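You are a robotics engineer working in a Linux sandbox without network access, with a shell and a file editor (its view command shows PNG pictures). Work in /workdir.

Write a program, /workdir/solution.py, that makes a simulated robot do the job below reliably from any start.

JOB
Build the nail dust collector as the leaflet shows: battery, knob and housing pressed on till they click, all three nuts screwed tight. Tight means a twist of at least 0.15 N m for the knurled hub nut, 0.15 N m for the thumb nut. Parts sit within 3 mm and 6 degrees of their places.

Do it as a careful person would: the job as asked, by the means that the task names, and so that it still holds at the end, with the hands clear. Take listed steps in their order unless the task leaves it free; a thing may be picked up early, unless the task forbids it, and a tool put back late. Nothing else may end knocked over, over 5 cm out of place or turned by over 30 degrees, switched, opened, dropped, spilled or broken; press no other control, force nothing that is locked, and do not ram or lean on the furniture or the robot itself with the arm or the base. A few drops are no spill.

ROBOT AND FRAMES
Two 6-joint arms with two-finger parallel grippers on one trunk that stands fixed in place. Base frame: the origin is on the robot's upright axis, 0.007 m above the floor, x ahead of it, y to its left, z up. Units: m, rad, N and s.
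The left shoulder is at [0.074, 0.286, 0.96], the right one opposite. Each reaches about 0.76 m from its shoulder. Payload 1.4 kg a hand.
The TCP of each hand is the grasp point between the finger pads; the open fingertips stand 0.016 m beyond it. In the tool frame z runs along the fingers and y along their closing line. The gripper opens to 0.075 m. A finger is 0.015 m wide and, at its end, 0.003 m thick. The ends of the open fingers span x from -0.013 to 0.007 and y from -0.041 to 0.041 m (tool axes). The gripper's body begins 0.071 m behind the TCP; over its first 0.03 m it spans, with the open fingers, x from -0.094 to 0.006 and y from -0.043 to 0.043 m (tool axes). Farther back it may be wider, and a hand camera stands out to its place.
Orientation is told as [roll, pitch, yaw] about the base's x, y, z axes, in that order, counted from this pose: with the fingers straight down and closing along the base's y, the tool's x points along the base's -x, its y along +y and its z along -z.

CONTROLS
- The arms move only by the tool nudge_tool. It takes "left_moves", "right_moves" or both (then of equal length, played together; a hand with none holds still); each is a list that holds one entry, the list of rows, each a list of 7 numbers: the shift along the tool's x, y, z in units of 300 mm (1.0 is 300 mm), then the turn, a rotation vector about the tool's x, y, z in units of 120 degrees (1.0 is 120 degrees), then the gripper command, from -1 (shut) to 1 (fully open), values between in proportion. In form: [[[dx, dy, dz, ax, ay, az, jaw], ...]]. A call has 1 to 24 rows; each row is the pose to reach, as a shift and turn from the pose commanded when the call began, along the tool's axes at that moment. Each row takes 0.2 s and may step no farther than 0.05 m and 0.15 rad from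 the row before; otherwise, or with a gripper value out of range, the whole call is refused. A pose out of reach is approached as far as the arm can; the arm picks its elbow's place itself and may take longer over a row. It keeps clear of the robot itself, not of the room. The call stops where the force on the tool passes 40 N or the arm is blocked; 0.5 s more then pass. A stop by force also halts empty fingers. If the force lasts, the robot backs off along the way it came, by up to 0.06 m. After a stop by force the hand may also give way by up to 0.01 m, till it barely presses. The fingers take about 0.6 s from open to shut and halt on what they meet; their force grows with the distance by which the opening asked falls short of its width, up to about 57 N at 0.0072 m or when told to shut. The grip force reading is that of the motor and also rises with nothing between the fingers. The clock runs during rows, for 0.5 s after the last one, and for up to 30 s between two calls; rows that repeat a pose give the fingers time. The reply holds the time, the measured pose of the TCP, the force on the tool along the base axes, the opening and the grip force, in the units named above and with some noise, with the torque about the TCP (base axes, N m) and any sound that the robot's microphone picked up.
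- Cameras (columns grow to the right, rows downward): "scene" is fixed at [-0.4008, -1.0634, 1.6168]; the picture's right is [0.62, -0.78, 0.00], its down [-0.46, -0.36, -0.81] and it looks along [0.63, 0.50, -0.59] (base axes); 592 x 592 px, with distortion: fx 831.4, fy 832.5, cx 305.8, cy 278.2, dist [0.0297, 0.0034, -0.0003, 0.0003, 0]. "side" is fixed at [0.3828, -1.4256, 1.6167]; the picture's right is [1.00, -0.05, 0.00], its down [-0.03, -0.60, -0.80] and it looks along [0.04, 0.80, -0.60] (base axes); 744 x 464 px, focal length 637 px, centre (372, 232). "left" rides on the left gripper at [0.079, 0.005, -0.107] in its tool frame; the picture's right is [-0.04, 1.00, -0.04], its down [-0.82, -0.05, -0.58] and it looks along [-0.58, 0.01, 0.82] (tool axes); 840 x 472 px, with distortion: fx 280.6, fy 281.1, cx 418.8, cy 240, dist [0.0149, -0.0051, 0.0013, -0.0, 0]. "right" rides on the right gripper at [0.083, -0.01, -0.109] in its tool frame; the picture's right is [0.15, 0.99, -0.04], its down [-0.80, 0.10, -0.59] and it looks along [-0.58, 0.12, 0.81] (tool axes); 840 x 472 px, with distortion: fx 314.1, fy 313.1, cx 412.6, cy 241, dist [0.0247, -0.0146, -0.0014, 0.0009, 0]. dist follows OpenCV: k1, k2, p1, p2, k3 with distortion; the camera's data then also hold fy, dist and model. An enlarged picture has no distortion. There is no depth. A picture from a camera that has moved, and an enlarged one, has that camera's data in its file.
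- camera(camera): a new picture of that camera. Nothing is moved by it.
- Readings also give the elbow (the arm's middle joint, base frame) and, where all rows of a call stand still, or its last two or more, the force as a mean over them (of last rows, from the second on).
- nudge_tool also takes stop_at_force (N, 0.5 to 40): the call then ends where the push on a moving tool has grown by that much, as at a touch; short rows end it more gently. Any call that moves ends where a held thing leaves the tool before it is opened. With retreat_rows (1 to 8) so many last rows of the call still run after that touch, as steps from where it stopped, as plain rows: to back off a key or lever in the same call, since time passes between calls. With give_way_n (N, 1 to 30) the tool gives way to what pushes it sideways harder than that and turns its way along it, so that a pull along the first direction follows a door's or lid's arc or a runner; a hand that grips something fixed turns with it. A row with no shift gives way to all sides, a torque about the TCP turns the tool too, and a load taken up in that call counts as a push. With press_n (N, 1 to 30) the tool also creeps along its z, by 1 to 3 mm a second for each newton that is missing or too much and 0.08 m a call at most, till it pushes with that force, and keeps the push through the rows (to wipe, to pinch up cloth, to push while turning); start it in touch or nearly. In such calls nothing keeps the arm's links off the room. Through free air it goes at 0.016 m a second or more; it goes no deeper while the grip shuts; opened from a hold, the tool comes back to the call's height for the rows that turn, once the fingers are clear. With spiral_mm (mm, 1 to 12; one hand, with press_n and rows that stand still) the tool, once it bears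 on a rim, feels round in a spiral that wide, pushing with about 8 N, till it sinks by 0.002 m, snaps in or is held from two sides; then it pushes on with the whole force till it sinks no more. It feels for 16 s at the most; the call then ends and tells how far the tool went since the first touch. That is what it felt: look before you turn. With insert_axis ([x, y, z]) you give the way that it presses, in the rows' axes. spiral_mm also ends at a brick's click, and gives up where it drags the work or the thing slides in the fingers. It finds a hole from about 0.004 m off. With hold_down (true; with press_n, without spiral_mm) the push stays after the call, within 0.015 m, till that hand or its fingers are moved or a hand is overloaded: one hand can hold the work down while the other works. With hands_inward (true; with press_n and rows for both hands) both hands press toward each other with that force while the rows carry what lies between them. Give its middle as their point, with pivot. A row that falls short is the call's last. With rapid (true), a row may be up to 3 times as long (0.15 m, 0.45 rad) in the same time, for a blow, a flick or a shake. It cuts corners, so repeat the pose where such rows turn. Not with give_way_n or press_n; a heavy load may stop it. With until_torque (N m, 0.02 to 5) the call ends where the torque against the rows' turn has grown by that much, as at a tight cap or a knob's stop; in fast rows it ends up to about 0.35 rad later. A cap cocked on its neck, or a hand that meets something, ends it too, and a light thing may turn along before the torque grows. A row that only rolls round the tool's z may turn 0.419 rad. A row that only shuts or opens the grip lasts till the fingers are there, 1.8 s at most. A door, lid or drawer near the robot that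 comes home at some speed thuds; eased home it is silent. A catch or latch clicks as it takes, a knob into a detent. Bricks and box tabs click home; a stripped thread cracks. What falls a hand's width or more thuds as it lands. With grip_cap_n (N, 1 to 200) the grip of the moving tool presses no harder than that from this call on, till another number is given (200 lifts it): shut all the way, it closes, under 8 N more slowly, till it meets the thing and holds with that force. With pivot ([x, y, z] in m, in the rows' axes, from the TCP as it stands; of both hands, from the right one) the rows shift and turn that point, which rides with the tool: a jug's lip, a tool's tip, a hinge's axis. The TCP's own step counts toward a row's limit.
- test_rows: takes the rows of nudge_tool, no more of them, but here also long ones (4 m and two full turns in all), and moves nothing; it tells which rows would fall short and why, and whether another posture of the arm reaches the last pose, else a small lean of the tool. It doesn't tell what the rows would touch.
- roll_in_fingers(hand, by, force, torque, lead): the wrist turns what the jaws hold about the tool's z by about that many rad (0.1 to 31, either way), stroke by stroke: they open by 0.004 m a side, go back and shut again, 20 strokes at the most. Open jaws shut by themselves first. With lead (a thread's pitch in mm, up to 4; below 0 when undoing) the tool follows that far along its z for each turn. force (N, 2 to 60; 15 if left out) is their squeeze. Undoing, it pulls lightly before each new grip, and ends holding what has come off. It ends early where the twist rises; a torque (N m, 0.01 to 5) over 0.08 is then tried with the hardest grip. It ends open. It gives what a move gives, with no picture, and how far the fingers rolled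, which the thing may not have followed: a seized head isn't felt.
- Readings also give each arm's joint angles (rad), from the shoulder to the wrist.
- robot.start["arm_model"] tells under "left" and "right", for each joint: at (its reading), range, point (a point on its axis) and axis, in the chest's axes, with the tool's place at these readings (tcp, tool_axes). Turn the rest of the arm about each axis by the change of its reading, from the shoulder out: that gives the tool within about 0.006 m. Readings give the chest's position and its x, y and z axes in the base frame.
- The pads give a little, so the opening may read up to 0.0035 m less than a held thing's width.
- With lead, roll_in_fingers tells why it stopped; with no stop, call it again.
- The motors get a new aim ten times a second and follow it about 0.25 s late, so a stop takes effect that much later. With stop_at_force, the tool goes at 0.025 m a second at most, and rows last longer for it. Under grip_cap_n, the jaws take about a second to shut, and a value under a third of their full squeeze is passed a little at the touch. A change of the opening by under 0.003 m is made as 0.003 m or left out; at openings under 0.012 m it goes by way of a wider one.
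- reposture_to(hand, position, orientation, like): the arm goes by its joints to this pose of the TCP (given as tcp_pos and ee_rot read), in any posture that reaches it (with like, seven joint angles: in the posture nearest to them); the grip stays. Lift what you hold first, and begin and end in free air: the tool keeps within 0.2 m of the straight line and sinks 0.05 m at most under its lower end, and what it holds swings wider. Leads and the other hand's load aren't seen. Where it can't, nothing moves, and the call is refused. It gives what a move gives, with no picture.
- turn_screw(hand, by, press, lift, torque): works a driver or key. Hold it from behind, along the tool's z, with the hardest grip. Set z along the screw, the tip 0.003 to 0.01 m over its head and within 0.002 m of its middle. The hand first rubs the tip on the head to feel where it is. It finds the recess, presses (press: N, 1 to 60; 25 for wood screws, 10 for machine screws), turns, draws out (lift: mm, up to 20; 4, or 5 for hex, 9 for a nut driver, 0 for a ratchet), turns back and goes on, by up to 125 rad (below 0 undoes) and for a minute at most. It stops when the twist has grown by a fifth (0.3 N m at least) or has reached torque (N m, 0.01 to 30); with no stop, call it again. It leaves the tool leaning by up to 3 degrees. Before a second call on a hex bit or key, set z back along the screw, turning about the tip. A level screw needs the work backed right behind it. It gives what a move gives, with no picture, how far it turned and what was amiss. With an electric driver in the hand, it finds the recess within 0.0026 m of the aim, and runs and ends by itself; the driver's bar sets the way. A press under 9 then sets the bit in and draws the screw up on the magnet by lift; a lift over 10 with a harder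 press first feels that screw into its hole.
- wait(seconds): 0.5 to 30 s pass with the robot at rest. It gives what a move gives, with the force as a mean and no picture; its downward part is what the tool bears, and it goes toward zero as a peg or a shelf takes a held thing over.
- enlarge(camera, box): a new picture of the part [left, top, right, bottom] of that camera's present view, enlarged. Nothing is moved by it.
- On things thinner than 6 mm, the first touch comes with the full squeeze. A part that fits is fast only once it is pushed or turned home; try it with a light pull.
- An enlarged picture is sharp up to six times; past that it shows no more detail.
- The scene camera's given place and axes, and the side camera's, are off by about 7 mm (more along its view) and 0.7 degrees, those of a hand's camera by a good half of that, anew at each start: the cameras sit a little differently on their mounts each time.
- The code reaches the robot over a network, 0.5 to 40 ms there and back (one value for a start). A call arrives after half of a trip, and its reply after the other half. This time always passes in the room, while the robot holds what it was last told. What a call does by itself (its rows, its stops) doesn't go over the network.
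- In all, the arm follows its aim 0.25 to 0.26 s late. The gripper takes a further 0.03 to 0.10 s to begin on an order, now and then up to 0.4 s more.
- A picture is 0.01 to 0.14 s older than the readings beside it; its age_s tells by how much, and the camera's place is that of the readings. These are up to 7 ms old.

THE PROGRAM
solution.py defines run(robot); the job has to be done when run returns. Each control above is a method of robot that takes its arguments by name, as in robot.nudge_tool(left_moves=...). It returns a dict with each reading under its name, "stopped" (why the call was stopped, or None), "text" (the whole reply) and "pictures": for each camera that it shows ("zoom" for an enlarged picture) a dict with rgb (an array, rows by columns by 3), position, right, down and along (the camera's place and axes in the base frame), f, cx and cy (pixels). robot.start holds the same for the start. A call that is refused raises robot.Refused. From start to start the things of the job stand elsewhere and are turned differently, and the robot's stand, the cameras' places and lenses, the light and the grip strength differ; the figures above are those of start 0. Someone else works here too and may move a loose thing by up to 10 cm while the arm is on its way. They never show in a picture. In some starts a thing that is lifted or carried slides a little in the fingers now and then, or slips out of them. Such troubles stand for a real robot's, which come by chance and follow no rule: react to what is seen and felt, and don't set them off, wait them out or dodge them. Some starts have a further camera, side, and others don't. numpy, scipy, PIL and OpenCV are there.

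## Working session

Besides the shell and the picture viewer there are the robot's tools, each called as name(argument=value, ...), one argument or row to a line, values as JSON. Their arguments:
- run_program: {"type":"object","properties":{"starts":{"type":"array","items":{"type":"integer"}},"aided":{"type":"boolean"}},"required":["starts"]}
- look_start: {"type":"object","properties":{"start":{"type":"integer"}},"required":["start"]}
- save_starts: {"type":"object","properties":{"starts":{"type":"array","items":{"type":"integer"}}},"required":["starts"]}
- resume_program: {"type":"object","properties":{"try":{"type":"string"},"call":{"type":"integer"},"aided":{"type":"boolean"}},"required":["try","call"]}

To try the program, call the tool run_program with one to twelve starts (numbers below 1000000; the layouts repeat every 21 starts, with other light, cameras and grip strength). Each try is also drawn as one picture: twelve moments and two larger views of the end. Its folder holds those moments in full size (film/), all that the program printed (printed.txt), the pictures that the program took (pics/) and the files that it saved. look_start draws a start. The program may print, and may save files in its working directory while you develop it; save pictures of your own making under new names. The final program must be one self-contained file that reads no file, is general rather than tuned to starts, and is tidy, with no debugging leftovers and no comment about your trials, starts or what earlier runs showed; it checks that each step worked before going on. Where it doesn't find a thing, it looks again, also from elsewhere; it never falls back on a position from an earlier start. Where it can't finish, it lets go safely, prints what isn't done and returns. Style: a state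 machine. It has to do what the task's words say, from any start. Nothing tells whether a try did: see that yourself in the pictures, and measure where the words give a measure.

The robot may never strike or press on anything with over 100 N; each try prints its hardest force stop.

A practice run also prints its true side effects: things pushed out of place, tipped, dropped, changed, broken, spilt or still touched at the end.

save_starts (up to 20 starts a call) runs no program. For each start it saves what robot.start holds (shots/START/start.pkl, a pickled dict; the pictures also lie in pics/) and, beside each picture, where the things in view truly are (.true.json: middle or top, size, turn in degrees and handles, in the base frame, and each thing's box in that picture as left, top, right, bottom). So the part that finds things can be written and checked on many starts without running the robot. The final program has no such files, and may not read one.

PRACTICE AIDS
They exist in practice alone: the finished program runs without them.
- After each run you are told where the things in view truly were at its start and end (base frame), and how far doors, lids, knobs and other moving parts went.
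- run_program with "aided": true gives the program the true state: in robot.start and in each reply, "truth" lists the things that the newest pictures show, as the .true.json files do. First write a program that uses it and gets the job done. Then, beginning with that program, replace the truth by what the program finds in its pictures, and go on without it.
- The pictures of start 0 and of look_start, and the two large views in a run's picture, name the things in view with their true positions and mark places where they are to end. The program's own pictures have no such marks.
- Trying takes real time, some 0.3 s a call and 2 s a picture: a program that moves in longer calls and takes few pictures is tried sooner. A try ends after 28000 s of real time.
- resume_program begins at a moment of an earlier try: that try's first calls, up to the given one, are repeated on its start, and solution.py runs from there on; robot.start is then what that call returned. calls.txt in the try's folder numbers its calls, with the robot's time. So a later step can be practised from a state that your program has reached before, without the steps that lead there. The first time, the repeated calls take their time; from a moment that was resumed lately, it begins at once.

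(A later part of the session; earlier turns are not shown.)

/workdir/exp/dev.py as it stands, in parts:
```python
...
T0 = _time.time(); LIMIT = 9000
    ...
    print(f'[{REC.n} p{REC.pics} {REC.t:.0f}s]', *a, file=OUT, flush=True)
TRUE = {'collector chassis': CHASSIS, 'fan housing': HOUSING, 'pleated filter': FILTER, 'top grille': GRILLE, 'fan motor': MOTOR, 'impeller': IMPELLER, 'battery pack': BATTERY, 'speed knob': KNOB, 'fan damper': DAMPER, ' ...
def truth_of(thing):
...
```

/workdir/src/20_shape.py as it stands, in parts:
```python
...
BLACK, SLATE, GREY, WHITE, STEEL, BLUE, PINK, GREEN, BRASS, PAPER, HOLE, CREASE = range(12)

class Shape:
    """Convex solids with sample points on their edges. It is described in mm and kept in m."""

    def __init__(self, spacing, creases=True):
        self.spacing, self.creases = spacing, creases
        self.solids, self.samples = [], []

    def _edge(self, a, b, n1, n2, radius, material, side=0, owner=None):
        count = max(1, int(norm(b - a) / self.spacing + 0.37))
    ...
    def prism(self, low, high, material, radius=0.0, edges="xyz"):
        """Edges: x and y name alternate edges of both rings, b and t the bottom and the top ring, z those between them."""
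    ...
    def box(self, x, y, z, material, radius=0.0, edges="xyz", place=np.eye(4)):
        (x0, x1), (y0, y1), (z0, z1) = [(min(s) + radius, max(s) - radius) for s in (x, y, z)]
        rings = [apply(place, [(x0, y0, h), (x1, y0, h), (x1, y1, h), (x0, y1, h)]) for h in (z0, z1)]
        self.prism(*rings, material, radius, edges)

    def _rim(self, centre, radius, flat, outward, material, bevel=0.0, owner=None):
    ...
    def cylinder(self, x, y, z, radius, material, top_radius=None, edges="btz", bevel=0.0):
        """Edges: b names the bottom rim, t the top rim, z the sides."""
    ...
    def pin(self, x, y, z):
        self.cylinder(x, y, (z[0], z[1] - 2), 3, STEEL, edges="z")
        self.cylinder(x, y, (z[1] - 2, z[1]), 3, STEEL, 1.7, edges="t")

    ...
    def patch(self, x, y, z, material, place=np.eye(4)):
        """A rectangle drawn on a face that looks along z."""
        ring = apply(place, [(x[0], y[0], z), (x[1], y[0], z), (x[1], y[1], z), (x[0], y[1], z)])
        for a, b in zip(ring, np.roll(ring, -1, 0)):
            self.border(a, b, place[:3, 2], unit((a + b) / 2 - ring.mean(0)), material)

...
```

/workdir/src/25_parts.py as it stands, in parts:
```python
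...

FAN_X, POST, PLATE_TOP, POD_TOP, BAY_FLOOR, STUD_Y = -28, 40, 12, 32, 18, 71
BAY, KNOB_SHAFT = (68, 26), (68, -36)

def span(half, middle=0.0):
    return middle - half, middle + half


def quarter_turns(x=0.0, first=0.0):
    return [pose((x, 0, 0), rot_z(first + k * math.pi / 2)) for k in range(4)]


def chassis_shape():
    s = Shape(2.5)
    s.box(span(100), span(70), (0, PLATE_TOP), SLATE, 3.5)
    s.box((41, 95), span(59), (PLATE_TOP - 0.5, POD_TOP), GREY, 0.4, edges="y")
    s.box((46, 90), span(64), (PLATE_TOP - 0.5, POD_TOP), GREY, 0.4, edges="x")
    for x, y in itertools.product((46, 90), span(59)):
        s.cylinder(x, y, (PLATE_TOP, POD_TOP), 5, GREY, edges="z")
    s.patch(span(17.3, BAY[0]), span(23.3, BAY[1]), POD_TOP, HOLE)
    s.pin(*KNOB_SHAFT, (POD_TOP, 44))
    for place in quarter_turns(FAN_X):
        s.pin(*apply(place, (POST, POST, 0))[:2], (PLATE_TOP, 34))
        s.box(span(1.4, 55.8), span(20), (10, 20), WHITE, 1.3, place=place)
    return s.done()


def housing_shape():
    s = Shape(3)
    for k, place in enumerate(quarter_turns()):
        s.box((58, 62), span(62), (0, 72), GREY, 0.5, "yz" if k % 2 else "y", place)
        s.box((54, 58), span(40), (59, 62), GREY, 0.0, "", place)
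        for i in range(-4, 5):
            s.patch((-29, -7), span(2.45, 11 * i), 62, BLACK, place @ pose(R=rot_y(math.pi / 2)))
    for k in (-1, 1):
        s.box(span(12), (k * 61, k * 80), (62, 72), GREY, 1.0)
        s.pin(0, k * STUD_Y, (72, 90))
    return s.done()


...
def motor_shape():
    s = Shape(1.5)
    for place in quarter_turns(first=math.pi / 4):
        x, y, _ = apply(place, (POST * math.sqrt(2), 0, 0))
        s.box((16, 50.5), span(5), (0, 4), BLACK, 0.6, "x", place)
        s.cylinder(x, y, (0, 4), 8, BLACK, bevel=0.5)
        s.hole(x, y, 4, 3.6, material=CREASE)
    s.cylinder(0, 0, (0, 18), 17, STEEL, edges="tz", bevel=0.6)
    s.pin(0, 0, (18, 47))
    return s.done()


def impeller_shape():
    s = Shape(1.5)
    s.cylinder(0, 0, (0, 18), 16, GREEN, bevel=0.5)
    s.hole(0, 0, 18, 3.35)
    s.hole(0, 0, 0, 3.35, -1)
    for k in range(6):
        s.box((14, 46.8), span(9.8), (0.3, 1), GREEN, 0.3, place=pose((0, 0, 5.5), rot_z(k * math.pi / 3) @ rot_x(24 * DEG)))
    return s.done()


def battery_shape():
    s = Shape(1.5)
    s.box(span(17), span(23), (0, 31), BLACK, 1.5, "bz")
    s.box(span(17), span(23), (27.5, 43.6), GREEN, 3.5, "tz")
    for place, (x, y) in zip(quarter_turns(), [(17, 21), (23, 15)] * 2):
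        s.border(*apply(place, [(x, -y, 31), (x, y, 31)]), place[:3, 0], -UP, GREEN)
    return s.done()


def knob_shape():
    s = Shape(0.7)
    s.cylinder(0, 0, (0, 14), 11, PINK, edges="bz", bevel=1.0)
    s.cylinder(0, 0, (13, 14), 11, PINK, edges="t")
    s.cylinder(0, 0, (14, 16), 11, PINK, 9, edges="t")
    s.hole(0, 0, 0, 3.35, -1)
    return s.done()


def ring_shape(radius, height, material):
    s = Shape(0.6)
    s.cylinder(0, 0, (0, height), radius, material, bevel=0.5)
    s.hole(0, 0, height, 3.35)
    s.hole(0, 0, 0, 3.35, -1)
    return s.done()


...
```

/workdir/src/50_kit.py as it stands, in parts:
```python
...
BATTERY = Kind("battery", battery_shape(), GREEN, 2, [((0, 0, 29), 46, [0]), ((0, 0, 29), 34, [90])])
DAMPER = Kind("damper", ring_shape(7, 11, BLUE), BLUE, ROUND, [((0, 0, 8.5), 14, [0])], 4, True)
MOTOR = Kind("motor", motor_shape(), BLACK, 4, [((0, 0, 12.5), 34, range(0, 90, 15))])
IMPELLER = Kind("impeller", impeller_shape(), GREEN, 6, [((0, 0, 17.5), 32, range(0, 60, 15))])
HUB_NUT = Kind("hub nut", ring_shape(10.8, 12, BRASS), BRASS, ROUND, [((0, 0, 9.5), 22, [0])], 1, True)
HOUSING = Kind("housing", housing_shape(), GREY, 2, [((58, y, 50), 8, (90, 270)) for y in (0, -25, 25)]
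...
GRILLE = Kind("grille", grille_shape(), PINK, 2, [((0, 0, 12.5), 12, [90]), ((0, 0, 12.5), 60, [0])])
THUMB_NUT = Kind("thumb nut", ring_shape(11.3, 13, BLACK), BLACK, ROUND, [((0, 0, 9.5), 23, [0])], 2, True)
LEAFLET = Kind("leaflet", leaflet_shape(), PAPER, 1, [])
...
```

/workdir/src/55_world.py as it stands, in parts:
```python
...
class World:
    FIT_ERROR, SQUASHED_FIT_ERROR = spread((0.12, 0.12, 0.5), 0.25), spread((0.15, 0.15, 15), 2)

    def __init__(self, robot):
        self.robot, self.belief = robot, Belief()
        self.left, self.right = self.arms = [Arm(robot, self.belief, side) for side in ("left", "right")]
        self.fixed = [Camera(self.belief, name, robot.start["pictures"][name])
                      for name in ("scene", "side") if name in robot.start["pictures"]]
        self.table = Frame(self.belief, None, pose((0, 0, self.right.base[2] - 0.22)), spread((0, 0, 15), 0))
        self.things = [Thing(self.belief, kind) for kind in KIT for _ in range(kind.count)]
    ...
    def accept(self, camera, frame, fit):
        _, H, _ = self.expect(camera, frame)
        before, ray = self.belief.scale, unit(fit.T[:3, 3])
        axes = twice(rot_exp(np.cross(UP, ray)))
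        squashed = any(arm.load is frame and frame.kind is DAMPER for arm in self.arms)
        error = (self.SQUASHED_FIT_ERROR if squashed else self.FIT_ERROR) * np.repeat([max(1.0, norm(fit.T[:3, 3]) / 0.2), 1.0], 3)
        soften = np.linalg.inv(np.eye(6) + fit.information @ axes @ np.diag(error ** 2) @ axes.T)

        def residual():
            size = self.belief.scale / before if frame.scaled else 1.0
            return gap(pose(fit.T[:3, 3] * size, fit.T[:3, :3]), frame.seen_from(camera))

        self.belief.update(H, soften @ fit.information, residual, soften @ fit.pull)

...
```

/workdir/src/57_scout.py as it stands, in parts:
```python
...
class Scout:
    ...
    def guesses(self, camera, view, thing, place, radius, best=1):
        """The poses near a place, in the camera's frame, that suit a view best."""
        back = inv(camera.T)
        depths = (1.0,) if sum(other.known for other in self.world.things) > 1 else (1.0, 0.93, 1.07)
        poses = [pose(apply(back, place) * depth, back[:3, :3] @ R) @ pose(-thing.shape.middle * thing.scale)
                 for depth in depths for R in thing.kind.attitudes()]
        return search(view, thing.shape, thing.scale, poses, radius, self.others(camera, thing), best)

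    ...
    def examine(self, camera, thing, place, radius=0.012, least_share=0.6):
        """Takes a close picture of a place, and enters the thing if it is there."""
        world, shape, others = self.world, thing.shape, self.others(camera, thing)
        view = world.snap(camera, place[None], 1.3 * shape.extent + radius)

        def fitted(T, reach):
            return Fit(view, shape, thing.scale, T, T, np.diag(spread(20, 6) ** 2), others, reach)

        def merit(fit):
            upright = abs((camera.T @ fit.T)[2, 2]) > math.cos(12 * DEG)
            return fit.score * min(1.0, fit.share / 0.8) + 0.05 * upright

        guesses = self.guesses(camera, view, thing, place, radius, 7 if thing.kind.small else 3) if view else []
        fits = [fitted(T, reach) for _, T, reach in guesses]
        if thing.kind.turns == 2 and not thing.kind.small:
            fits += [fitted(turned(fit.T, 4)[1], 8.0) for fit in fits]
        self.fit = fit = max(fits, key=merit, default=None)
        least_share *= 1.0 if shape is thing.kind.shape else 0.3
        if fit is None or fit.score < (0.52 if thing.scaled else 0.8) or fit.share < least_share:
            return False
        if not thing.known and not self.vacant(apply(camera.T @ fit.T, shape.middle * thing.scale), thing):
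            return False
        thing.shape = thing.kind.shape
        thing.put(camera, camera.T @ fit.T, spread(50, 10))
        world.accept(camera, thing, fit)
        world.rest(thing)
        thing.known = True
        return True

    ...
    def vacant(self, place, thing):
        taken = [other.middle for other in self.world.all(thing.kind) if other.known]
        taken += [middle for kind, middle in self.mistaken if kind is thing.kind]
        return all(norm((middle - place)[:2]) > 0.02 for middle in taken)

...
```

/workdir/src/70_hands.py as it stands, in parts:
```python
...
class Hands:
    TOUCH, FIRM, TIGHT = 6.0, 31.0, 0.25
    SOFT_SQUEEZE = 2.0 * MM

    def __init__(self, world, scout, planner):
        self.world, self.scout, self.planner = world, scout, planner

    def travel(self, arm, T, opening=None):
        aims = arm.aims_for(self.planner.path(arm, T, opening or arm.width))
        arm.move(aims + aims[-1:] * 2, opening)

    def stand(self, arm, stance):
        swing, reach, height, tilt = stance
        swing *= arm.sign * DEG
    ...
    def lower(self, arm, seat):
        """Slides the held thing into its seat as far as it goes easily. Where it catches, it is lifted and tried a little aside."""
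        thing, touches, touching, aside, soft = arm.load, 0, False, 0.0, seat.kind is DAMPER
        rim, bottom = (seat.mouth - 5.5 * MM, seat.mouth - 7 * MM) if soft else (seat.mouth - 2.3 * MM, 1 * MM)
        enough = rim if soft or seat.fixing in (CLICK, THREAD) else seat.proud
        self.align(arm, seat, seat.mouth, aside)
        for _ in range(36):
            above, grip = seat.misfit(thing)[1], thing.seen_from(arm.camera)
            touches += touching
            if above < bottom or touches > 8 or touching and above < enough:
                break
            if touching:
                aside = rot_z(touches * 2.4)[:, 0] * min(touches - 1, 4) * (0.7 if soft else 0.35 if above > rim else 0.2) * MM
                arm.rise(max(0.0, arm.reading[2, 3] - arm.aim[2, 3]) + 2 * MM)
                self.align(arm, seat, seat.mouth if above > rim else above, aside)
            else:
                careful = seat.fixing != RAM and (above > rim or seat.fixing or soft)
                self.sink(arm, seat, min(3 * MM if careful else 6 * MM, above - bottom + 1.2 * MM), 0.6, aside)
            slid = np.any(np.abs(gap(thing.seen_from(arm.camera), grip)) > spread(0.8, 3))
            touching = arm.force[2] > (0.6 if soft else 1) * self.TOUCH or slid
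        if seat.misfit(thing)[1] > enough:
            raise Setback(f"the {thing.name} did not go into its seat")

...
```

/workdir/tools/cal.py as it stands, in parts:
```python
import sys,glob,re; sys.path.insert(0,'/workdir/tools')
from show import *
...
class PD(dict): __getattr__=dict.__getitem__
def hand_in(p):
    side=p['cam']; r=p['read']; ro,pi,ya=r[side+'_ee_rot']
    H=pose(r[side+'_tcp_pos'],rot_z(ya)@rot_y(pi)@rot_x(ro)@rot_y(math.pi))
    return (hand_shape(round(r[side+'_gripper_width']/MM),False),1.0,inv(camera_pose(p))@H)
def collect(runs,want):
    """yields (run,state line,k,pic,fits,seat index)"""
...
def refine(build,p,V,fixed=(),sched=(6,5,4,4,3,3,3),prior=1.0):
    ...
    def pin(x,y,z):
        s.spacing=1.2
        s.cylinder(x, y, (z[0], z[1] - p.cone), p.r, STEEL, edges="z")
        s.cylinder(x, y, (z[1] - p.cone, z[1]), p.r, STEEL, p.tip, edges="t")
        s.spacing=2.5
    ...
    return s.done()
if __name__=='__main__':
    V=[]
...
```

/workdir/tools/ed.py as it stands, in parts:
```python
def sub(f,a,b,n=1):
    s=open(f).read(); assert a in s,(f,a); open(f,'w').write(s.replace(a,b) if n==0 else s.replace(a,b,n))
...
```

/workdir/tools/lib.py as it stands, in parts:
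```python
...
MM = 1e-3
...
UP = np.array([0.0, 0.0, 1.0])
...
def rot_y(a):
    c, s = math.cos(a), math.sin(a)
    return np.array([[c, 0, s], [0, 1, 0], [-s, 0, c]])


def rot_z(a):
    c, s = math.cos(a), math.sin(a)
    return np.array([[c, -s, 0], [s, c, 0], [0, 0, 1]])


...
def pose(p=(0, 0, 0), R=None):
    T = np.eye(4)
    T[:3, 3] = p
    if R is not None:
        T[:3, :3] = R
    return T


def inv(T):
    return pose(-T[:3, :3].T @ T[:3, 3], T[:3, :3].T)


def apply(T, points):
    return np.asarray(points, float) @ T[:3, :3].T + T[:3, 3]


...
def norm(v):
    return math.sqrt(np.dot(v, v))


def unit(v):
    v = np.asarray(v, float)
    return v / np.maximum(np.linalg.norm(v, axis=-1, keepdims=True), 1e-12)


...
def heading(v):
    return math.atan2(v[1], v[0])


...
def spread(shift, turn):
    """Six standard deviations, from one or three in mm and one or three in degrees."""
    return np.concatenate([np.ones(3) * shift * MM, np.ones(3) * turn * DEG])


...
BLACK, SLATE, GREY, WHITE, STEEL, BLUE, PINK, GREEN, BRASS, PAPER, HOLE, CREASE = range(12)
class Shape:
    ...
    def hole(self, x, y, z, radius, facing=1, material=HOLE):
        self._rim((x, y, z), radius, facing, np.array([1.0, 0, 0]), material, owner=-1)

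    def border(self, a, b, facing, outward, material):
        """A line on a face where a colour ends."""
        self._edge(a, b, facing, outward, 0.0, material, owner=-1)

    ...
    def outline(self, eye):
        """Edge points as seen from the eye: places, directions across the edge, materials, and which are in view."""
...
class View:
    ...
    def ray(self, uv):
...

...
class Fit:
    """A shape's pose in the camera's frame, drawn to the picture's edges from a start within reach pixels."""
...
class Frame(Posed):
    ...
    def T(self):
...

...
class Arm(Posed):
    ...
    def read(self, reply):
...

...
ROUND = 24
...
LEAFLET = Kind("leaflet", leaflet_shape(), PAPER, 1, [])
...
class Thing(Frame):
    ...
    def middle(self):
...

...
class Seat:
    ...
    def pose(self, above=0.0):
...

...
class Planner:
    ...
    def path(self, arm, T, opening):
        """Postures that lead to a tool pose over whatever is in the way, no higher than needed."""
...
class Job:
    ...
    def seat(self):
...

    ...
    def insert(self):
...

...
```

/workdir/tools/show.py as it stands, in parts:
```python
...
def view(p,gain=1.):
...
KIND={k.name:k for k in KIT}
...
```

```bash
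cd /workdir && python - <<'EOF'
import sys
sys.path.insert(0,'tools')
from ed import *
f='src/25_parts.py'
s=open(f).read()
a=s.index('def chassis_shape'); b=s.index('def housing_shape')
s=s[:a]+'''def chassis_shape():
    s = Shape(2.5)
    s.box(span(94), span(64), (0, 2), SLATE, edges="")
    s.box(span(100), span(70), (1, PLATE_TOP - 0.1), SLATE, 3.4)
    s.box((41, 95.3), span(58.9), (PLATE_TOP - 0.5, POD_TOP), GREY, 0.4, edges="y")
    s.box((46.15, 90.15), span(64.05), (PLATE_TOP - 0.5, POD_TOP), GREY, 0.4, edges="x")
    for x, y in itertools.product((46.15, 90.15), span(58.9)):
        s.cylinder(x, y, (PLATE_TOP, POD_TOP), 5.15, GREY, edges="z")
    s.patch((49.8, 85.4), (2.4, 48.4), POD_TOP, HOLE)
    s.pin(*KNOB_SHAFT, (POD_TOP, 43.7))
    for place in quarter_turns(FAN_X):
        s.pin(*apply(place, (POST, POST, 0))[:2], (PLATE_TOP, 33.75))
        foot, shoulder, ridge = (apply(place, rectangle(span(x, 55.55), span(y), z))
                                 for x, y, z in ((2.12, 19.85, PLATE_TOP), (2.12, 19.85, 17.5), (0.97, 19.1, 20.75)))
        s.prism(foot, shoulder, WHITE, edges="bz")
        s.prism(shoulder, ridge, WHITE, edges="tz")
    return s.done()


'''+s[b:]
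s=s.replace('= -28, 40, 12, 32, 18, 71','= -28, 40, 12, 32.9, 18, 71').replace('(68, 26), (68, -36)','(68, 26), (68.2, -36)')
open(f,'w').write(s)
sub('src/20_shape.py','''        (x0, x1), (y0, y1), (z0, z1) = [(min(s) + radius, max(s) - radius) for s in (x, y, z)]
        rings = [apply(place, [(x0, y0, h), (x1, y0, h), (x1, y1, h), (x0, y1, h)]) for h in (z0, z1)]
        self.prism(*rings, material, radius, edges)
''','''        x, y, z = [(min(s) + radius, max(s) - radius) for s in (x, y, z)]
        self.prism(*(apply(place, rectangle(x, y, h)) for h in z), material, radius, edges)
''')
sub('src/20_shape.py','''class Shape:''','''def rectangle(x, y, z):
    return [(x[0], y[0], z), (x[1], y[0], z), (x[1], y[1], z), (x[0], y[1], z)]


class Shape:''')
sub('src/20_shape.py','''(z[0], z[1] - 2), 3, STEEL''','''(z[0], z[1] - 2), 2.96, STEEL''')
sub('src/20_shape.py','''3, STEEL, 1.7''','''2.96, STEEL, 1.8''')
EOF
./b exp/dev.py; cat > tools/rel.py <<'EOF'
"""free fits of released parts against their landmarks"""
import sys; sys.path.insert(0,'/workdir/tools')
from cal import *
POSTS=[(FAN_X+x,y,PLATE_TOP) for x in span(POST) for y in span(POST)]
PL={'knob':[(*KNOB_SHAFT,34)],'battery':[(*BAY,BAY_FLOOR)],'damper':POSTS,'motor':[(FAN_X,0,23)],'impeller':[(FAN_X,0,41)],'hub nut':[(FAN_X,0,59)],'housing':[(FAN_X,0,12)],'filter':[(FAN_X,0,74)],'grille':[(FAN_X,0,84)],'thumb nut':[(FAN_X,y,89) for y in span(71)],'chassis':[(0,0,0)]}
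ORDER=['knob','battery']+['damper']*4+['motor','impeller','hub nut','housing','filter','grille','thumb nut','thumb nut']
def views(runs,want):
    for name,st,n,p,F,done in collect(runs,want):
        if 'chassis' not in F: continue
        sc,C0=F['chassis'][2:4]
        seated=[(k,PL[k][ORDER[:i].count(k)]) for i,k in enumerate(ORDER[:done])]
        def oth(me): return [hand_in(p)]+[(KIND[k].shape,sc,f[3]) for k,f in F.items() if k!=me]+[(KIND[k].shape,sc,C0@pose(np.array(x)*MM*sc)) for k,x in seated if k not in F or k=='damper' and me!=k]
        yield name,st,n,p,F,sc,oth
if __name__=='__main__':
    R={}
    for name,st,n,p,F,sc,oth in views(sys.argv[1] if sys.argv[1:] else '02[01]',lambda st,k:'release' in st):
        kind=st.split('release ')[1].strip(); v=view(p)
        if kind not in F or not F[kind][5]: continue
        G={k:Fit(v,KIND[k].shape,sc,f[3],f[3],np.diag(spread(15,.5 if KIND[k].small else 1.5)**2),oth(k),8) for k,f in F.items() if f[5]}
        D=G[kind].T
        for k in G:
            if k==kind or G[k].score<.45 or G[k].share<.15: continue
            C=G[k].T.copy(); C[:3,:3]=C[:3,:3]@rot_z(heading(C[:3,:3].T@F['chassis'][3][:3,0]) if k=='impeller' else round(heading(C[:3,:3].T@F['chassis'][3][:3,0])/1.5708)*1.5708)
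            e=apply(inv(C),D[:3,3])/sc/MM+PL[k][0]; e=min((e-x for x in PL[kind]),key=norm); ray=C[:3,:3].T@unit(D[:3,3])
            R.setdefault((kind,k),[]).append([*e,*ray,G[kind].score,G[k].score,norm(D[:3,3])*1e3])
    for (kind,k),A in R.items():
        A=np.array(A); e,ray=A[:,:3],A[:,3:6]; t=np.sum(e[:,:2]*ray[:,:2],1)/np.sum(ray[:,:2]**2,1); r=e-ray*t[:,None]
        mad=lambda x:1.48*np.median(abs(x-np.median(x,0)),0)
        print(f'{kind:10}{k:9}{len(A):3} e',np.median(e,0),'ray',np.median(ray,0),'depth %.2f±%.2f (%.2f%%)'%(np.median(t),mad(t),100*np.median(t/A[:,8])),'rest',np.median(r,0),mad(r),'sc',np.median(A[:,6:8],0))
EOF
export OMP_NUM_THREADS=1; python tools/rel.py
```

```text
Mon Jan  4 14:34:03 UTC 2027
knob      chassis   14 e [ 0.26 -0.96  0.78] ray [-0.17  0.55 -0.81] depth -1.81±0.30 (-1.08%) rest [ 0.02  0.   -0.59] [0.09 0.01 0.1 ] sc [0.78 0.73]
battery   chassis   12 e [0.14 0.74 0.16] ray [-0.02  0.55 -0.84] depth 1.46±0.67 (0.76%) rest [0.14 0.   1.4 ] [0.18 0.01 0.42] sc [0.88 0.84]
damper    chassis   43 e [-0.08  0.46 -0.62] ray [-0.16  0.61 -0.75] depth 0.84±0.79 (0.49%) rest [ 0.02 -0.01 -0.09] [0.17 0.08 0.34] sc [0.78 0.76]
motor     chassis    9 e [-0.4   0.15 -0.27] ray [-0.15  0.51 -0.81] depth 0.48±0.83 (0.26%) rest [-0.13 -0.01 -0.01] [0.42 0.21 0.31] sc [0.73 0.79]
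impeller  motor      9 e [-0.2  -0.29  0.06] ray [-0.24  0.68 -0.68] depth -0.36±0.47 (-0.21%) rest [-0.08 -0.01 -0.09] [0.44 0.16 0.29] sc [0.74 0.71]
impeller  chassis    9 e [-0.45  0.09 -0.37] ray [-0.24  0.69 -0.68] depth -0.29±1.01 (-0.18%) rest [-0.45 -0.11 -0.51] [0.29 0.11 0.73] sc [0.74 0.73]
hub nut   motor      9 e [ 0.41 -1.05  7.24] ray [-0.19  0.58 -0.79] depth -1.97±0.47 (-1.20%) rest [-0.06 -0.01  5.96] [0.11 0.04 0.92] sc [0.8  0.69]
hub nut   impeller   9 e [ 0.21 -0.85  7.08] ray [-0.19  0.58 -0.8 ] depth -1.71±0.37 (-1.00%) rest [-0.1  -0.04  6.3 ] [0.19 0.05 0.86] sc [0.8  0.67]
hub nut   chassis    9 e [ 0.19 -0.55  6.64] ray [-0.19  0.58 -0.79] depth -0.79±0.83 (-0.51%) rest [-0.09 -0.02  6.19] [0.31 0.09 0.45] sc [0.8  0.77]
filter    housing    8 e [ 0.46 -1.11  1.67] ray [-0.19  0.66 -0.72] depth -1.87±0.53 (-1.05%) rest [0.05 0.04 0.36] [0.22 0.03 0.34] sc [0.7  0.85]
grille    chassis    7 e [-2.62  0.6   0.4 ] ray [ 0.01  0.57 -0.82] depth 0.70±0.95 (0.42%) rest [-2.62  0.09  0.89] [1.02 0.13 0.62] sc [0.73 0.84]
thumb nut grille    16 e [ 0.28 -0.73  6.14] ray [-0.26  0.62 -0.71] depth -1.38±0.87 (-0.82%) rest [0.07 0.03 5.12] [0.44 0.21 1.32] sc [0.82 0.83]
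thumb nut housing    8 e [ 0.62 -1.31  6.21] ray [-0.27  0.54 -0.8 ] depth -2.56±0.42 (-1.52%) rest [-0.02 -0.01  4.56] [0.15 0.06 1.18] sc [0.8  0.89]
housing   chassis    6 e [-0.3  -1.23  3.21] ray [-0.24  0.51 -0.82] depth -1.63±0.97 (-0.65%) rest [-0.74 -0.35  1.82] [0.72 0.31 0.82] sc [0.84 0.55]
filter    chassis    3 e [-0.64 -0.71  3.05] ray [-0.18  0.59 -0.79] depth -0.79±0.02 (-0.44%) rest [-0.81 -0.24  2.42] [0.01 0.01 0.04] sc [0.72 0.76]
grille    housing    3 e [-0.25 -1.18  1.42] ray [-0.01  0.63 -0.77] depth -1.80±0.25 (-1.08%) rest [-0.24  0.    0.07] [0.64 0.   0.01] sc [0.72 0.9 ]
thumb nut chassis    1 e [-1.79 -0.74  9.47] ray [-0.15  0.57 -0.81] depth -0.41±0.00 (-0.24%) rest [-1.86 -0.5   9.13] [0. 0. 0.] sc [0.83 0.64]
```

```bash
cd /workdir && cat > tools/cal2.py <<'EOF'
import sys; sys.path.insert(0,'/workdir/tools')
from rel import *
def ring(mat):
    def f(p):
        s = Shape(0.6); s.cylinder(0, 0, (0, p.h), p.r, mat, bevel=p.b); s.hole(0, 0, p.h, p.hole); s.hole(0, 0, 0, p.hole, -1); return s.done()
    return f
def housing(p):
    s = Shape(3)
    for k, place in enumerate(quarter_turns()):
        s.box((p.i, p.o), span(p.o), (p.z0, 72), GREY, 0.5, "yz" if k % 2 else "y", place)
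        s.box((54, 58), span(40), (59, 62), GREY, 0.0, "", place)
        for i in range(-4, 5):
            s.patch((-p.v1, -p.v0), span(p.vw, p.vp * i), p.o, BLACK, place @ pose(R=rot_y(math.pi / 2)))
    for k in (-1, 1):
        s.box(span(p.ew), (k * 61, k * p.el), (p.ez, p.et), GREY, p.er)
        s.pin(0, k * p.sy, (72, p.sz))
    return s.done()
def motor(p):
    s = Shape(1.5)
    for place in quarter_turns(first=math.pi / 4):
        x, y, _ = apply(place, (POST * math.sqrt(2), 0, 0))
        s.box((16, 50.5), span(p.aw), (0, p.az), BLACK, 0.6, "x", place)
        s.cylinder(x, y, (0, p.fz), p.fr, BLACK, bevel=0.5)
        s.hole(x, y, p.fz, p.hole, material=CREASE)
    s.cylinder(0, 0, (0, p.h), p.r, STEEL, edges="tz", bevel=0.6)
    s.pin(0, 0, (p.h, p.sz))
    return s.done()
def knob(p):
    s = Shape(0.7)
    s.cylinder(0, 0, (0, p.h), p.r, PINK, edges="bz", bevel=p.b)
    s.cylinder(0, 0, (13, p.h), p.r, PINK, edges="t")
    s.cylinder(0, 0, (p.h, p.h2), p.r, PINK, p.r2, edges="t")
    return s.done()
def grille(p):
    s = Shape(2.5)
    for k in (-1, 1):
        s.box(span(p.ox), (k * p.iy, k * p.oy), (0, p.t), PINK, 0.6, "x")
        s.box((k * p.ix, k * p.ox), span(57), (0, p.t), PINK, 0.6, "y")
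        s.box(span(p.ew), (k * 59, k * p.el), (0, p.t), PINK, 1.2)
        s.hole(0, k * p.sy, p.t, p.hole)
    for i in range(-3, 4):
        s.box(span(p.bw, 14 * i), span(57), (0, p.t), PINK, 0.6, "y")
    s.box(span(p.hw), span(p.hl), (4, p.hz), PINK, 3)
    return s.done()
def filt(p):
    s = Shape(2.5)
    for place in quarter_turns():
        s.box((p.i, p.o), span(p.o), (0, p.h), BLACK, 0.6, "y", place)
    s.box(span(p.i), span(p.i), (0, 8), WHITE, edges="")
    for k in (-1, 1):
        s.box(span(p.tw, k * p.tx), span(p.tl), (0, p.tz), BLACK, 0.6)
    return s.done()
M={'damper':(ring(BLUE),PD(r=7,h=11,b=.5,hole=3.35),'r'),'hub nut':(ring(BRASS),PD(r=10.9,h=12,b=.5,hole=3.35),'r'),'thumb nut':(ring(BLACK),PD(r=11.45,h=13,b=.5,hole=3.35),'r'),
 'housing':(housing,PD(i=58,o=62,z0=0,v0=7,v1=29,vw=2.45,vp=11,ew=12,el=80,ez=62,et=72,er=1.0,sy=71,sz=90),('o','er')),
 'motor':(motor,PD(aw=5,az=4,fz=4,fr=8,hole=3.6,h=18,r=17,sz=47),()),'knob':(knob,PD(r=11.1,h=14,h2=16,r2=9,b=1.0),'rb'),
 'grille':(grille,PD(ox=62,oy=62,ix=53.2,iy=56,t=4,ew=12,el=80,sy=71,hole=3.6,bw=3,hw=6,hl=30,hz=18),()),
 'filter':(filt,PD(i=53.3,o=57.3,h=10,tw=1.4,tx=35,tl=16,tz=26),'o')}
for kind in sys.argv[1:]:
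    V=[]
    for name,st,n,p,F,sc,oth in views('02[01]',lambda st,k:'release' in st or k==2 and 'damper' not in st):
        if kind in F and F[kind][5] and not ('damper' in st and 'release' not in st): V.append(dict(p=p,sc=sc,T=F[kind][3],T0=F[kind][3],C=np.diag(spread(8,.6 if KIND[kind].small else 3)**2),oth=oth(kind)))
    print(kind,len(V)); b,p,fx=M[kind]; refine(b,p,V,fixed=tuple(fx),sched=(6,5,4,3,3))
EOF
export OMP_NUM_THREADS=1; (python tools/cal2.py damper 'hub nut' 'thumb nut' knob motor > /tmp/a.txt &  python tools/cal2.py housing grille filter > /tmp/b.txt; wait); cat /tmp/a.txt /tmp/b.txt | awk '!/^score/{print;k=0;next}{k++; if(k==1)print substr($0,1,28); if(k==5)print}'
```

```text
damper 43
score [0.74 0.78 0.83] r=7.0
score [0.74 0.77 0.84] r=7.00 h=10.72 b=0.29 hole=3.29
hub nut 27
score [0.64 0.79 0.85] r=10.
score [0.64 0.77 0.86] r=10.90 h=12.18 b=0.54 hole=3.32
thumb nut 53
score [0.72 0.79 0.87] r=11.
score [0.73 0.8  0.88] r=11.45 h=13.17 b=0.71 hole=3.31
knob 42
score [0.73 0.78 0.84] r=11.
score [0.74 0.79 0.85] r=11.10 h=14.15 h2=16.38 r2=9.13 b=1.00
motor 63
score [0.66 0.72 0.81] aw=4.
score [0.68 0.75 0.83] aw=4.99 az=3.65 fz=3.52 fr=8.02 hole=3.52 h=18.26 r=17.31 sz=46.84
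housing 85
score [0.74 0.83 0.89] i=58.
score [0.77 0.86 0.92] i=58.02 o=62.00 z0=-1.54 v0=6.68 v1=28.39 vw=2.41 vp=11.06 ew=11.97 el=80.08 ez=62.31 et=72.05 er=1.00 sy=70.88 sz=88.45
grille 85
score [0.73 0.82 0.88] ox=61
score [0.76 0.81 0.88] ox=61.89 oy=61.70 ix=52.97 iy=55.77 t=3.90 ew=11.95 el=79.71 sy=70.76 hole=3.77 bw=2.93 hw=5.96 hl=29.77 hz=17.99
filter 18
score [0.68 0.74 0.8 ] i=53.
score [0.72 0.76 0.81] i=52.79 o=57.30 h=9.33 tw=1.26 tx=34.44 tl=16.09 tz=25.48
```

```bash
cd /workdir && python - <<'EOF'
import sys
sys.path.insert(0,'tools')
from ed import *
f='src/25_parts.py'
sub(f,'''    s.cylinder(0, 0, (0, 14), 11, PINK, edges="bz", bevel=1.0)
    s.cylinder(0, 0, (13, 14), 11, PINK, edges="t")
    s.cylinder(0, 0, (14, 16), 11, PINK, 9, edges="t")''','''    s.cylinder(0, 0, (0, 14.2), 11.1, PINK, edges="bz", bevel=1.0)
    s.cylinder(0, 0, (13, 14.2), 11.1, PINK, edges="t")
    s.cylinder(0, 0, (14.2, 16.4), 11.1, PINK, 9.1, edges="t")''')
sub(f,'s.pin(0, k * STUD_Y, (72, 90))','s.pin(0, k * STUD_Y, (72, 88.7))')
sub(f,'s.patch((-29, -7), span(2.45, 11 * i)','s.patch((-28.4, -6.7), span(2.4, 11.05 * i)')
sub(f,'''span(5), (0, 4), BLACK, 0.6, "x", place)
        s.cylinder(x, y, (0, 4), 8, BLACK, bevel=0.5)
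        s.hole(x, y, 4, 3.6, material=CREASE)
    s.cylinder(0, 0, (0, 18), 17, STEEL, edges="tz", bevel=0.6)
    s.pin(0, 0, (18, 47))''','''span(5), (0, 3.65), BLACK, 0.6, "x", place)
        s.cylinder(x, y, (0, 3.6), 8, BLACK, bevel=0.5)
        s.hole(x, y, 3.6, 3.5, material=CREASE)
    s.cylinder(0, 0, (0, 18.2), 17.3, STEEL, edges="tz", bevel=0.6)
    s.pin(0, 0, (18.2, 46.8))''')
sub(f,'radius, material, bevel=0.5)','radius, material, bevel=radius / 20)')
f='src/50_kit.py'
sub(f,'ring_shape(7, 11, BLUE)','ring_shape(6.97, 10.75, BLUE)')
sub(f,'ring_shape(10.8, 12, BRASS)','ring_shape(10.9, 12.15, BRASS)')
sub(f,'ring_shape(11.3, 13, BLACK)','ring_shape(11.45, 13.1, BLACK)')
EOF
./b exp/dev.py;export OMP_NUM_THREADS=1; python tools/rel.py
```

```text
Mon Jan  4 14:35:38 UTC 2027
knob      chassis   14 e [ 0.    0.07 -0.72] ray [-0.17  0.55 -0.81] depth 0.12±0.31 (0.07%) rest [ 0.02  0.   -0.64] [0.08 0.01 0.12] sc [0.77 0.73]
battery   chassis   12 e [0.14 0.74 0.16] ray [-0.02  0.55 -0.84] depth 1.46±0.67 (0.76%) rest [0.14 0.   1.4 ] [0.18 0.01 0.42] sc [0.88 0.84]
damper    chassis   43 e [-0.03  0.21 -0.21] ray [-0.16  0.61 -0.75] depth 0.49±0.84 (0.28%) rest [ 0.02 -0.01  0.09] [0.17 0.08 0.36] sc [0.79 0.76]
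motor     chassis    9 e [-0.34  0.04  0.03] ray [-0.15  0.51 -0.81] depth 0.29±0.78 (0.15%) rest [-0.14 -0.    0.22] [0.45 0.21 0.29] sc [0.75 0.79]
impeller  motor      9 e [-0.09 -0.14 -0.24] ray [-0.24  0.69 -0.68] depth -0.13±0.35 (-0.09%) rest [-0.08 -0.01 -0.25] [0.45 0.17 0.29] sc [0.74 0.73]
impeller  chassis    9 e [-0.45  0.09 -0.37] ray [-0.24  0.69 -0.68] depth -0.31±1.03 (-0.19%) rest [-0.45 -0.11 -0.51] [0.28 0.12 0.75] sc [0.74 0.73]
hub nut   motor      9 e [-0.14 -0.18  5.64] ray [-0.19  0.58 -0.79] depth -0.22±0.25 (-0.13%) rest [-0.18 -0.06  5.68] [0.15 0.05 0.9 ] sc [0.8  0.72]
hub nut   impeller   9 e [-0.   -0.2   5.93] ray [-0.19  0.58 -0.8 ] depth -0.28±0.25 (-0.16%) rest [-0.1  -0.04  6.28] [0.2  0.06 0.85] sc [0.8  0.67]
hub nut   chassis    9 e [-0.18  0.32  5.5 ] ray [-0.19  0.58 -0.79] depth 0.67±0.79 (0.42%) rest [-0.07 -0.02  6.17] [0.29 0.09 0.46] sc [0.8  0.77]
filter    housing    8 e [ 0.48 -1.15  1.72] ray [-0.19  0.66 -0.72] depth -1.93±0.55 (-1.08%) rest [0.05 0.04 0.38] [0.23 0.03 0.31] sc [0.7  0.86]
grille    chassis    7 e [-2.62  0.6   0.4 ] ray [ 0.01  0.57 -0.82] depth 0.70±0.95 (0.42%) rest [-2.62  0.09  0.89] [1.02 0.13 0.62] sc [0.73 0.84]
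thumb nut grille    16 e [-0.14  0.32  4.95] ray [-0.26  0.62 -0.71] depth 0.36±0.83 (0.21%) rest [0.08 0.04 5.15] [0.41 0.2  1.32] sc [0.82 0.83]
thumb nut housing    8 e [ 0.22 -0.54  5.1 ] ray [-0.27  0.54 -0.8 ] depth -1.01±0.61 (-0.59%) rest [0.03 0.01 4.66] [0.09 0.05 0.93] sc [0.8  0.88]
housing   chassis    6 e [-0.38 -1.17  3.12] ray [-0.24  0.51 -0.82] depth -1.51±0.94 (-0.60%) rest [-0.78 -0.37  1.84] [0.68 0.3  0.79] sc [0.85 0.55]
filter    chassis    3 e [-0.64 -0.71  3.05] ray [-0.18  0.59 -0.79] depth -0.79±0.02 (-0.44%) rest [-0.81 -0.24  2.42] [0.01 0.01 0.04] sc [0.72 0.76]
grille    housing    4 e [-0.22 -0.86  1.06] ray [-0.01  0.61 -0.79] depth -1.32±0.84 (-0.78%) rest [-0.19 -0.01  0.11] [0.42 0.01 0.31] sc [0.72 0.91]
thumb nut chassis    1 e [-2.1   0.39  7.9 ] ray [-0.15  0.57 -0.81] depth 1.57±0.00 (0.91%) rest [-1.86 -0.5   9.17] [0. 0. 0.] sc [0.83 0.64]
```

```bash
cd /workdir && python - <<'EOF'
import sys
sys.path.insert(0,'tools')
from ed import *
f='src/25_parts.py'
sub(f,'''    s.box(span(17), span(23), (0, 31), BLACK, 1.5, "bz")
    s.box(span(17), span(23), (27.5, 43.6), GREEN, 3.5, "tz")
    for place, (x, y) in zip(quarter_turns(), [(17, 21), (23, 15)] * 2):
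        s.border(*apply(place, [(x, -y, 31), (x, y, 31)]), place[:3, 0], -UP, GREEN)''','''    s.box(span(16.9), span(22.85), (0, 30.8), BLACK, 1.5, "bz")
    s.box(span(16.9), span(22.85), (27.3, 43.3), GREEN, 3.5, "tz")
    for place, (x, y) in zip(quarter_turns(), [(16.9, 21), (22.85, 15)] * 2):
        s.border(*apply(place, [(x, -y, 30.8), (x, y, 30.8)]), place[:3, 0], -UP, GREEN)''')
sub(f,'32.9, 18, 71','32.9, 19, 71')
f='src/70_hands.py'
sub(f,'(seat.mouth - 5.5 * MM, seat.mouth - 7 * MM) if soft','(seat.mouth - 5 * MM, seat.mouth - 7 * MM) if soft')
sub(f,'''                aside = rot_z(touches * 2.4)[:, 0] * min(touches - 1, 4) * (0.7 if soft else 0.35 if above > rim else 0.2) * MM
''','''                peck = self.PECKS[touches - 1] * (1.0 if soft else 0.6 if above > rim else 0.35)
                peck[0] += soft * 0.7 * np.clip(seat.mouth - 1.2 * MM - above, -2 * MM, 3 * MM)
                aside = rot_z(heading(thing.middle - arm.camera.T[:3, 3])) @ (*peck, 0)
''')
sub(f,'touches > 8 or','touches > len(self.PECKS) or')
sub(f,'(0.6 if soft else 1) * self.TOUCH','(0.4 if soft else 1) * self.TOUCH')
sub(f,'''    SOFT_SQUEEZE = 2.0 * MM
''','''    SOFT_SQUEEZE = 2.0 * MM
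    # Where to try again, along and across the camera's view. Along it, a thing that catches too low seems too far off.
    PECKS = np.array([(0, 0), (1, 0), (-1, 0), (2, 0.5), (-2, -0.5), (0.5, -1.3), (-0.5, 1.3), (0, 0)]) * MM
''')
f='src/57_scout.py'
sub(f,'''        depths = (1.0,) if sum(other.known for other in self.world.things) > 1 else (1.0, 0.93, 1.07)
''','''        unsure = thing.kind.turns == ROUND or sum(other.known for other in self.world.things) < 2
        depths = (1.0, 0.925, 1.075) if unsure else (1.0,)
''')
sub(f,'''        self.fit = fit = max(fits, key=merit, default=None)
''','''        near = radius + 0.3 * shape.extent + 0.01 + 0.12 * norm(place - camera.T[:3, 3])
        self.fit = fit = max((fit for fit in fits if norm(middle(fit) - place) < near), key=merit, default=None)
        least_score = 0.8 if thing.kind is LEAFLET else 0.58 if thing.kind.turns == ROUND else 0.52
''')
sub(f,'fit.score < (0.52 if thing.scaled else 0.8)','fit.score < least_score')
sub(f,'self.vacant(apply(camera.T @ fit.T, shape.middle * thing.scale), thing)','self.vacant(middle(fit), thing)')
sub(f,'''        def merit(fit):''','''        def middle(fit):
            return apply(camera.T @ fit.T, shape.middle * thing.scale)

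        def merit(fit):''')
f='src/55_world.py'
sub(f,'''        soften = np''','''        error[2] = math.hypot(error[2], norm(fit.T[:3, 3]) * 0.6 / np.ptp(fit.outline.uv, axis=0).max() / max(fit.share, 0.3))
        soften = np''')
sub(f,'spread((0.15, 0.15, 15), 2)','spread((0.15, 0.15, 40), 2)')
EOF
cat dr; ./b exp/dev.py; export OMP_NUM_THREADS=1; time ./dr 2>&1 | cut -c1-220
```

```text
cd /workdir; cat src/*.py > tools/lib.py; export OMP_NUM_THREADS=1; a=${1:-0}; b=${2:-20}; (python tools/dry.py $(seq $a 2 $b) > /tmp/a.txt 2>&1 &  python tools/dry.py $(seq $((a+1)) 2 $b) >/tmp/b.txt 2>&1; wait); cat /tmp/a.txt /tmp/b.txt | grep -v "is built" | uniq -c | cut -c6-170
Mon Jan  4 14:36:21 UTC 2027
 9 CHOOSE: no damper is in sight and in reach
 1 Not done: damper put in place; motor put in place; impeller put in place; hub nut screwed tight; housing put in place; grille used crosswise to press the housing 
 1 0 moves 7 sim 218 cpu 26 r 0.505->0.505 hits 0  battR dampL
 1 2 moves 18 sim 519 cpu 12 r 0.447->0.447 hits 0  battR housL grilR
 1 4 moves 19 sim 545 cpu 12 r 0.426->0.426 hits 0  battR dampL housL grilR
 1 6 moves 21 sim 598 cpu 13 r 0.503->0.503 hits 0  battR dampL dampL impeL housL grilR
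 1 8 moves 23 sim 635 cpu 18 r 0.398->0.398 hits 0  battR dampR motoL nutR housL grilR nutR nutR
 1 10 moves 25 sim 679 cpu 19 r 0.540->0.439 hits 6 (63, -0.2) motoR chasR filtR knobR battR dampL filtR grilR grilR nutR
 1 12 moves 20 sim 570 cpu 12 r 0.448->0.448 hits 0  battR dampL dampL grilR nutR
 1 14 moves 23 sim 639 cpu 16 r 0.528->0.528 hits 18 (101, -3.3) battR dampL dampL impeR housL grilR grilR filtR
 1 16 moves 19 sim 559 cpu 11 r 0.436->0.436 hits 0  battR dampL housL grilR
 1 18 moves 19 sim 544 cpu 13 r 0.589->0.479 hits 1 (17, -0.1) knobR chasR battR grilR
 1 20 moves 22 sim 629 cpu 12 r 0.484->0.484 hits 0  battR dampL dampL dampL impeR housL grilR
 1 1 moves 25 sim 674 cpu 18 r 0.552->0.461 hits 1 (32, -0.1) motoR knobR chasR battR dampL dampL housL grilR grilR filtR
 1 3 moves 21 sim 607 cpu 20 r 0.471->0.471 hits 15 (148, -0.7) battR dampL housL dampL dampL grilR
 1 5 moves 19 sim 567 cpu 12 r 0.497->0.497 hits 1 (188, -0.1) battR dampL nutR grilR
 1 7 moves 23 sim 629 cpu 15 r 0.518->0.446 hits 1 (17, -0.4) nutR chasR battR dampL dampL impeL housL grilR
 1 9 moves 19 sim 569 cpu 13 r 0.526->0.526 hits 0  battR dampR dampL grilR
 1 11 moves 21 sim 598 cpu 17 r 0.556->0.459 hits 0  chasR battR dampL grilR grilR nutR
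 1 13 moves 18 sim 524 cpu 11 r 0.450->0.450 hits 0  battR housL grilR
 1 15 moves 17 sim 518 cpu 10 r 0.539->0.539 hits 0  battR grilR
 1 17 moves 23 sim 650 cpu 17 r 0.488->0.488 hits 0  battR dampL dampL dampL motoL impeR housL grilR
 1 19 moves 22 sim 607 cpu 15 r 0.457->0.457 hits 1 (333, -0.3) battR dampR dampL housL grilR grilR nutR
real	2m44.664s
user	5m3.164s
sys	0m6.707s
```

```bash
cd /workdir && head -c 1500 tools/tscan.py; echo; head -c 600 tools/emu.py
```

```text
import sys,time; sys.path.insert(0,'/workdir/tools')
from emu import *; import pickle
np.set_printoptions(precision=0,suppress=True,linewidth=220)
_ex=Scout.examine; LOG=[]
def ex(s,camera,thing,place):
    C=camera.T; ok=_ex(s,camera,thing,place); f=s.fit
    t=min([t for t in e.truth if TRUE.get(t['name']) is thing.kind],key=lambda t:norm(t['centre']-place),default=dict(centre=place,yaw=0,tilt=0))
    LOG.append(dict(st=st,k=ks[cams.index(camera)],name=thing.name,pre=s.score,score=f.score if f else 0,share=f.share if f else 0,ok=ok,d=norm(t['centre']-place),T=f and f.T,place=apply(inv(C),place),scale=w.belief.scale,
      dyaw=f and wrap(heading((C@f.T)[:3,0])/DEG-t['yaw'],360/thing.kind.turns),tilt=f and lean(C@f.T)/DEG,tt=t['tilt']))
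    return ok
Scout.examine=ex
for st in map(int,sys.argv[2:]):
    e=Emu(st); w=World(e); sc=Scout(w); t0=time.time(); n=[]
    for ks in ((0,2),(4,1)):
        ks=ks+tuple(range(7,len(e.sets))); cams=[e.goto(w,k) for k in ks]
        if not n: [w.find_fingers(a) for a in w.arms]
        if not n or n[-1]<16: V=sc.scan(cams); n.append(sum(t.known for t in w.things))
    ks=(6,3)+ks[2:]; cams=[e.goto(w,k) for k in ks]; V=sc.scan(cams); sc.map_table(V); b,t_,o=sc.votes(V)
    im=(np.dstack([b,t_,o*.4])/2.5*255).clip(0,255).astype(np.uint8); px=lambda P:((np.array(P)[:,:2]-sc.GROUND[0,0,:2])/sc.CELL)[:,::-1].astype(np.int32)
    for B in w.boards: cv2.polylines(im,[px(apply(B.T,B.shape.corners[:4]))],True,(255,255,255),1)
    d,nn=w.brink; cv2.
import sys; sys.path.insert(0,'/workdir/tools')
from lib import *; import rlog,glob
TRUE = {'collector chassis': CHASSIS, 'fan housing': HOUSING, 'pleated filter': FILTER, 'top grille': GRILLE, 'fan motor': MOTOR, 'impeller': IMPELLER, 'battery pack': BATTERY, 'speed knob': KNOB, 'fan damper': DAMPER, 'knurled hub nut': HUB_NUT, 'thumb nut': THUMB_NUT}
def rgb(p): return cv2.imread(p['file'])[...,::-1].copy()
class Emu:
    def __init__(s,start):
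        s.L=L=rlog.load(glob.glob(f'/workdir/runs/01[34]_start{start}')[0]); s.start=L[0][2]
        for p in s.start['pictures'].values(): p['rgb']=
```

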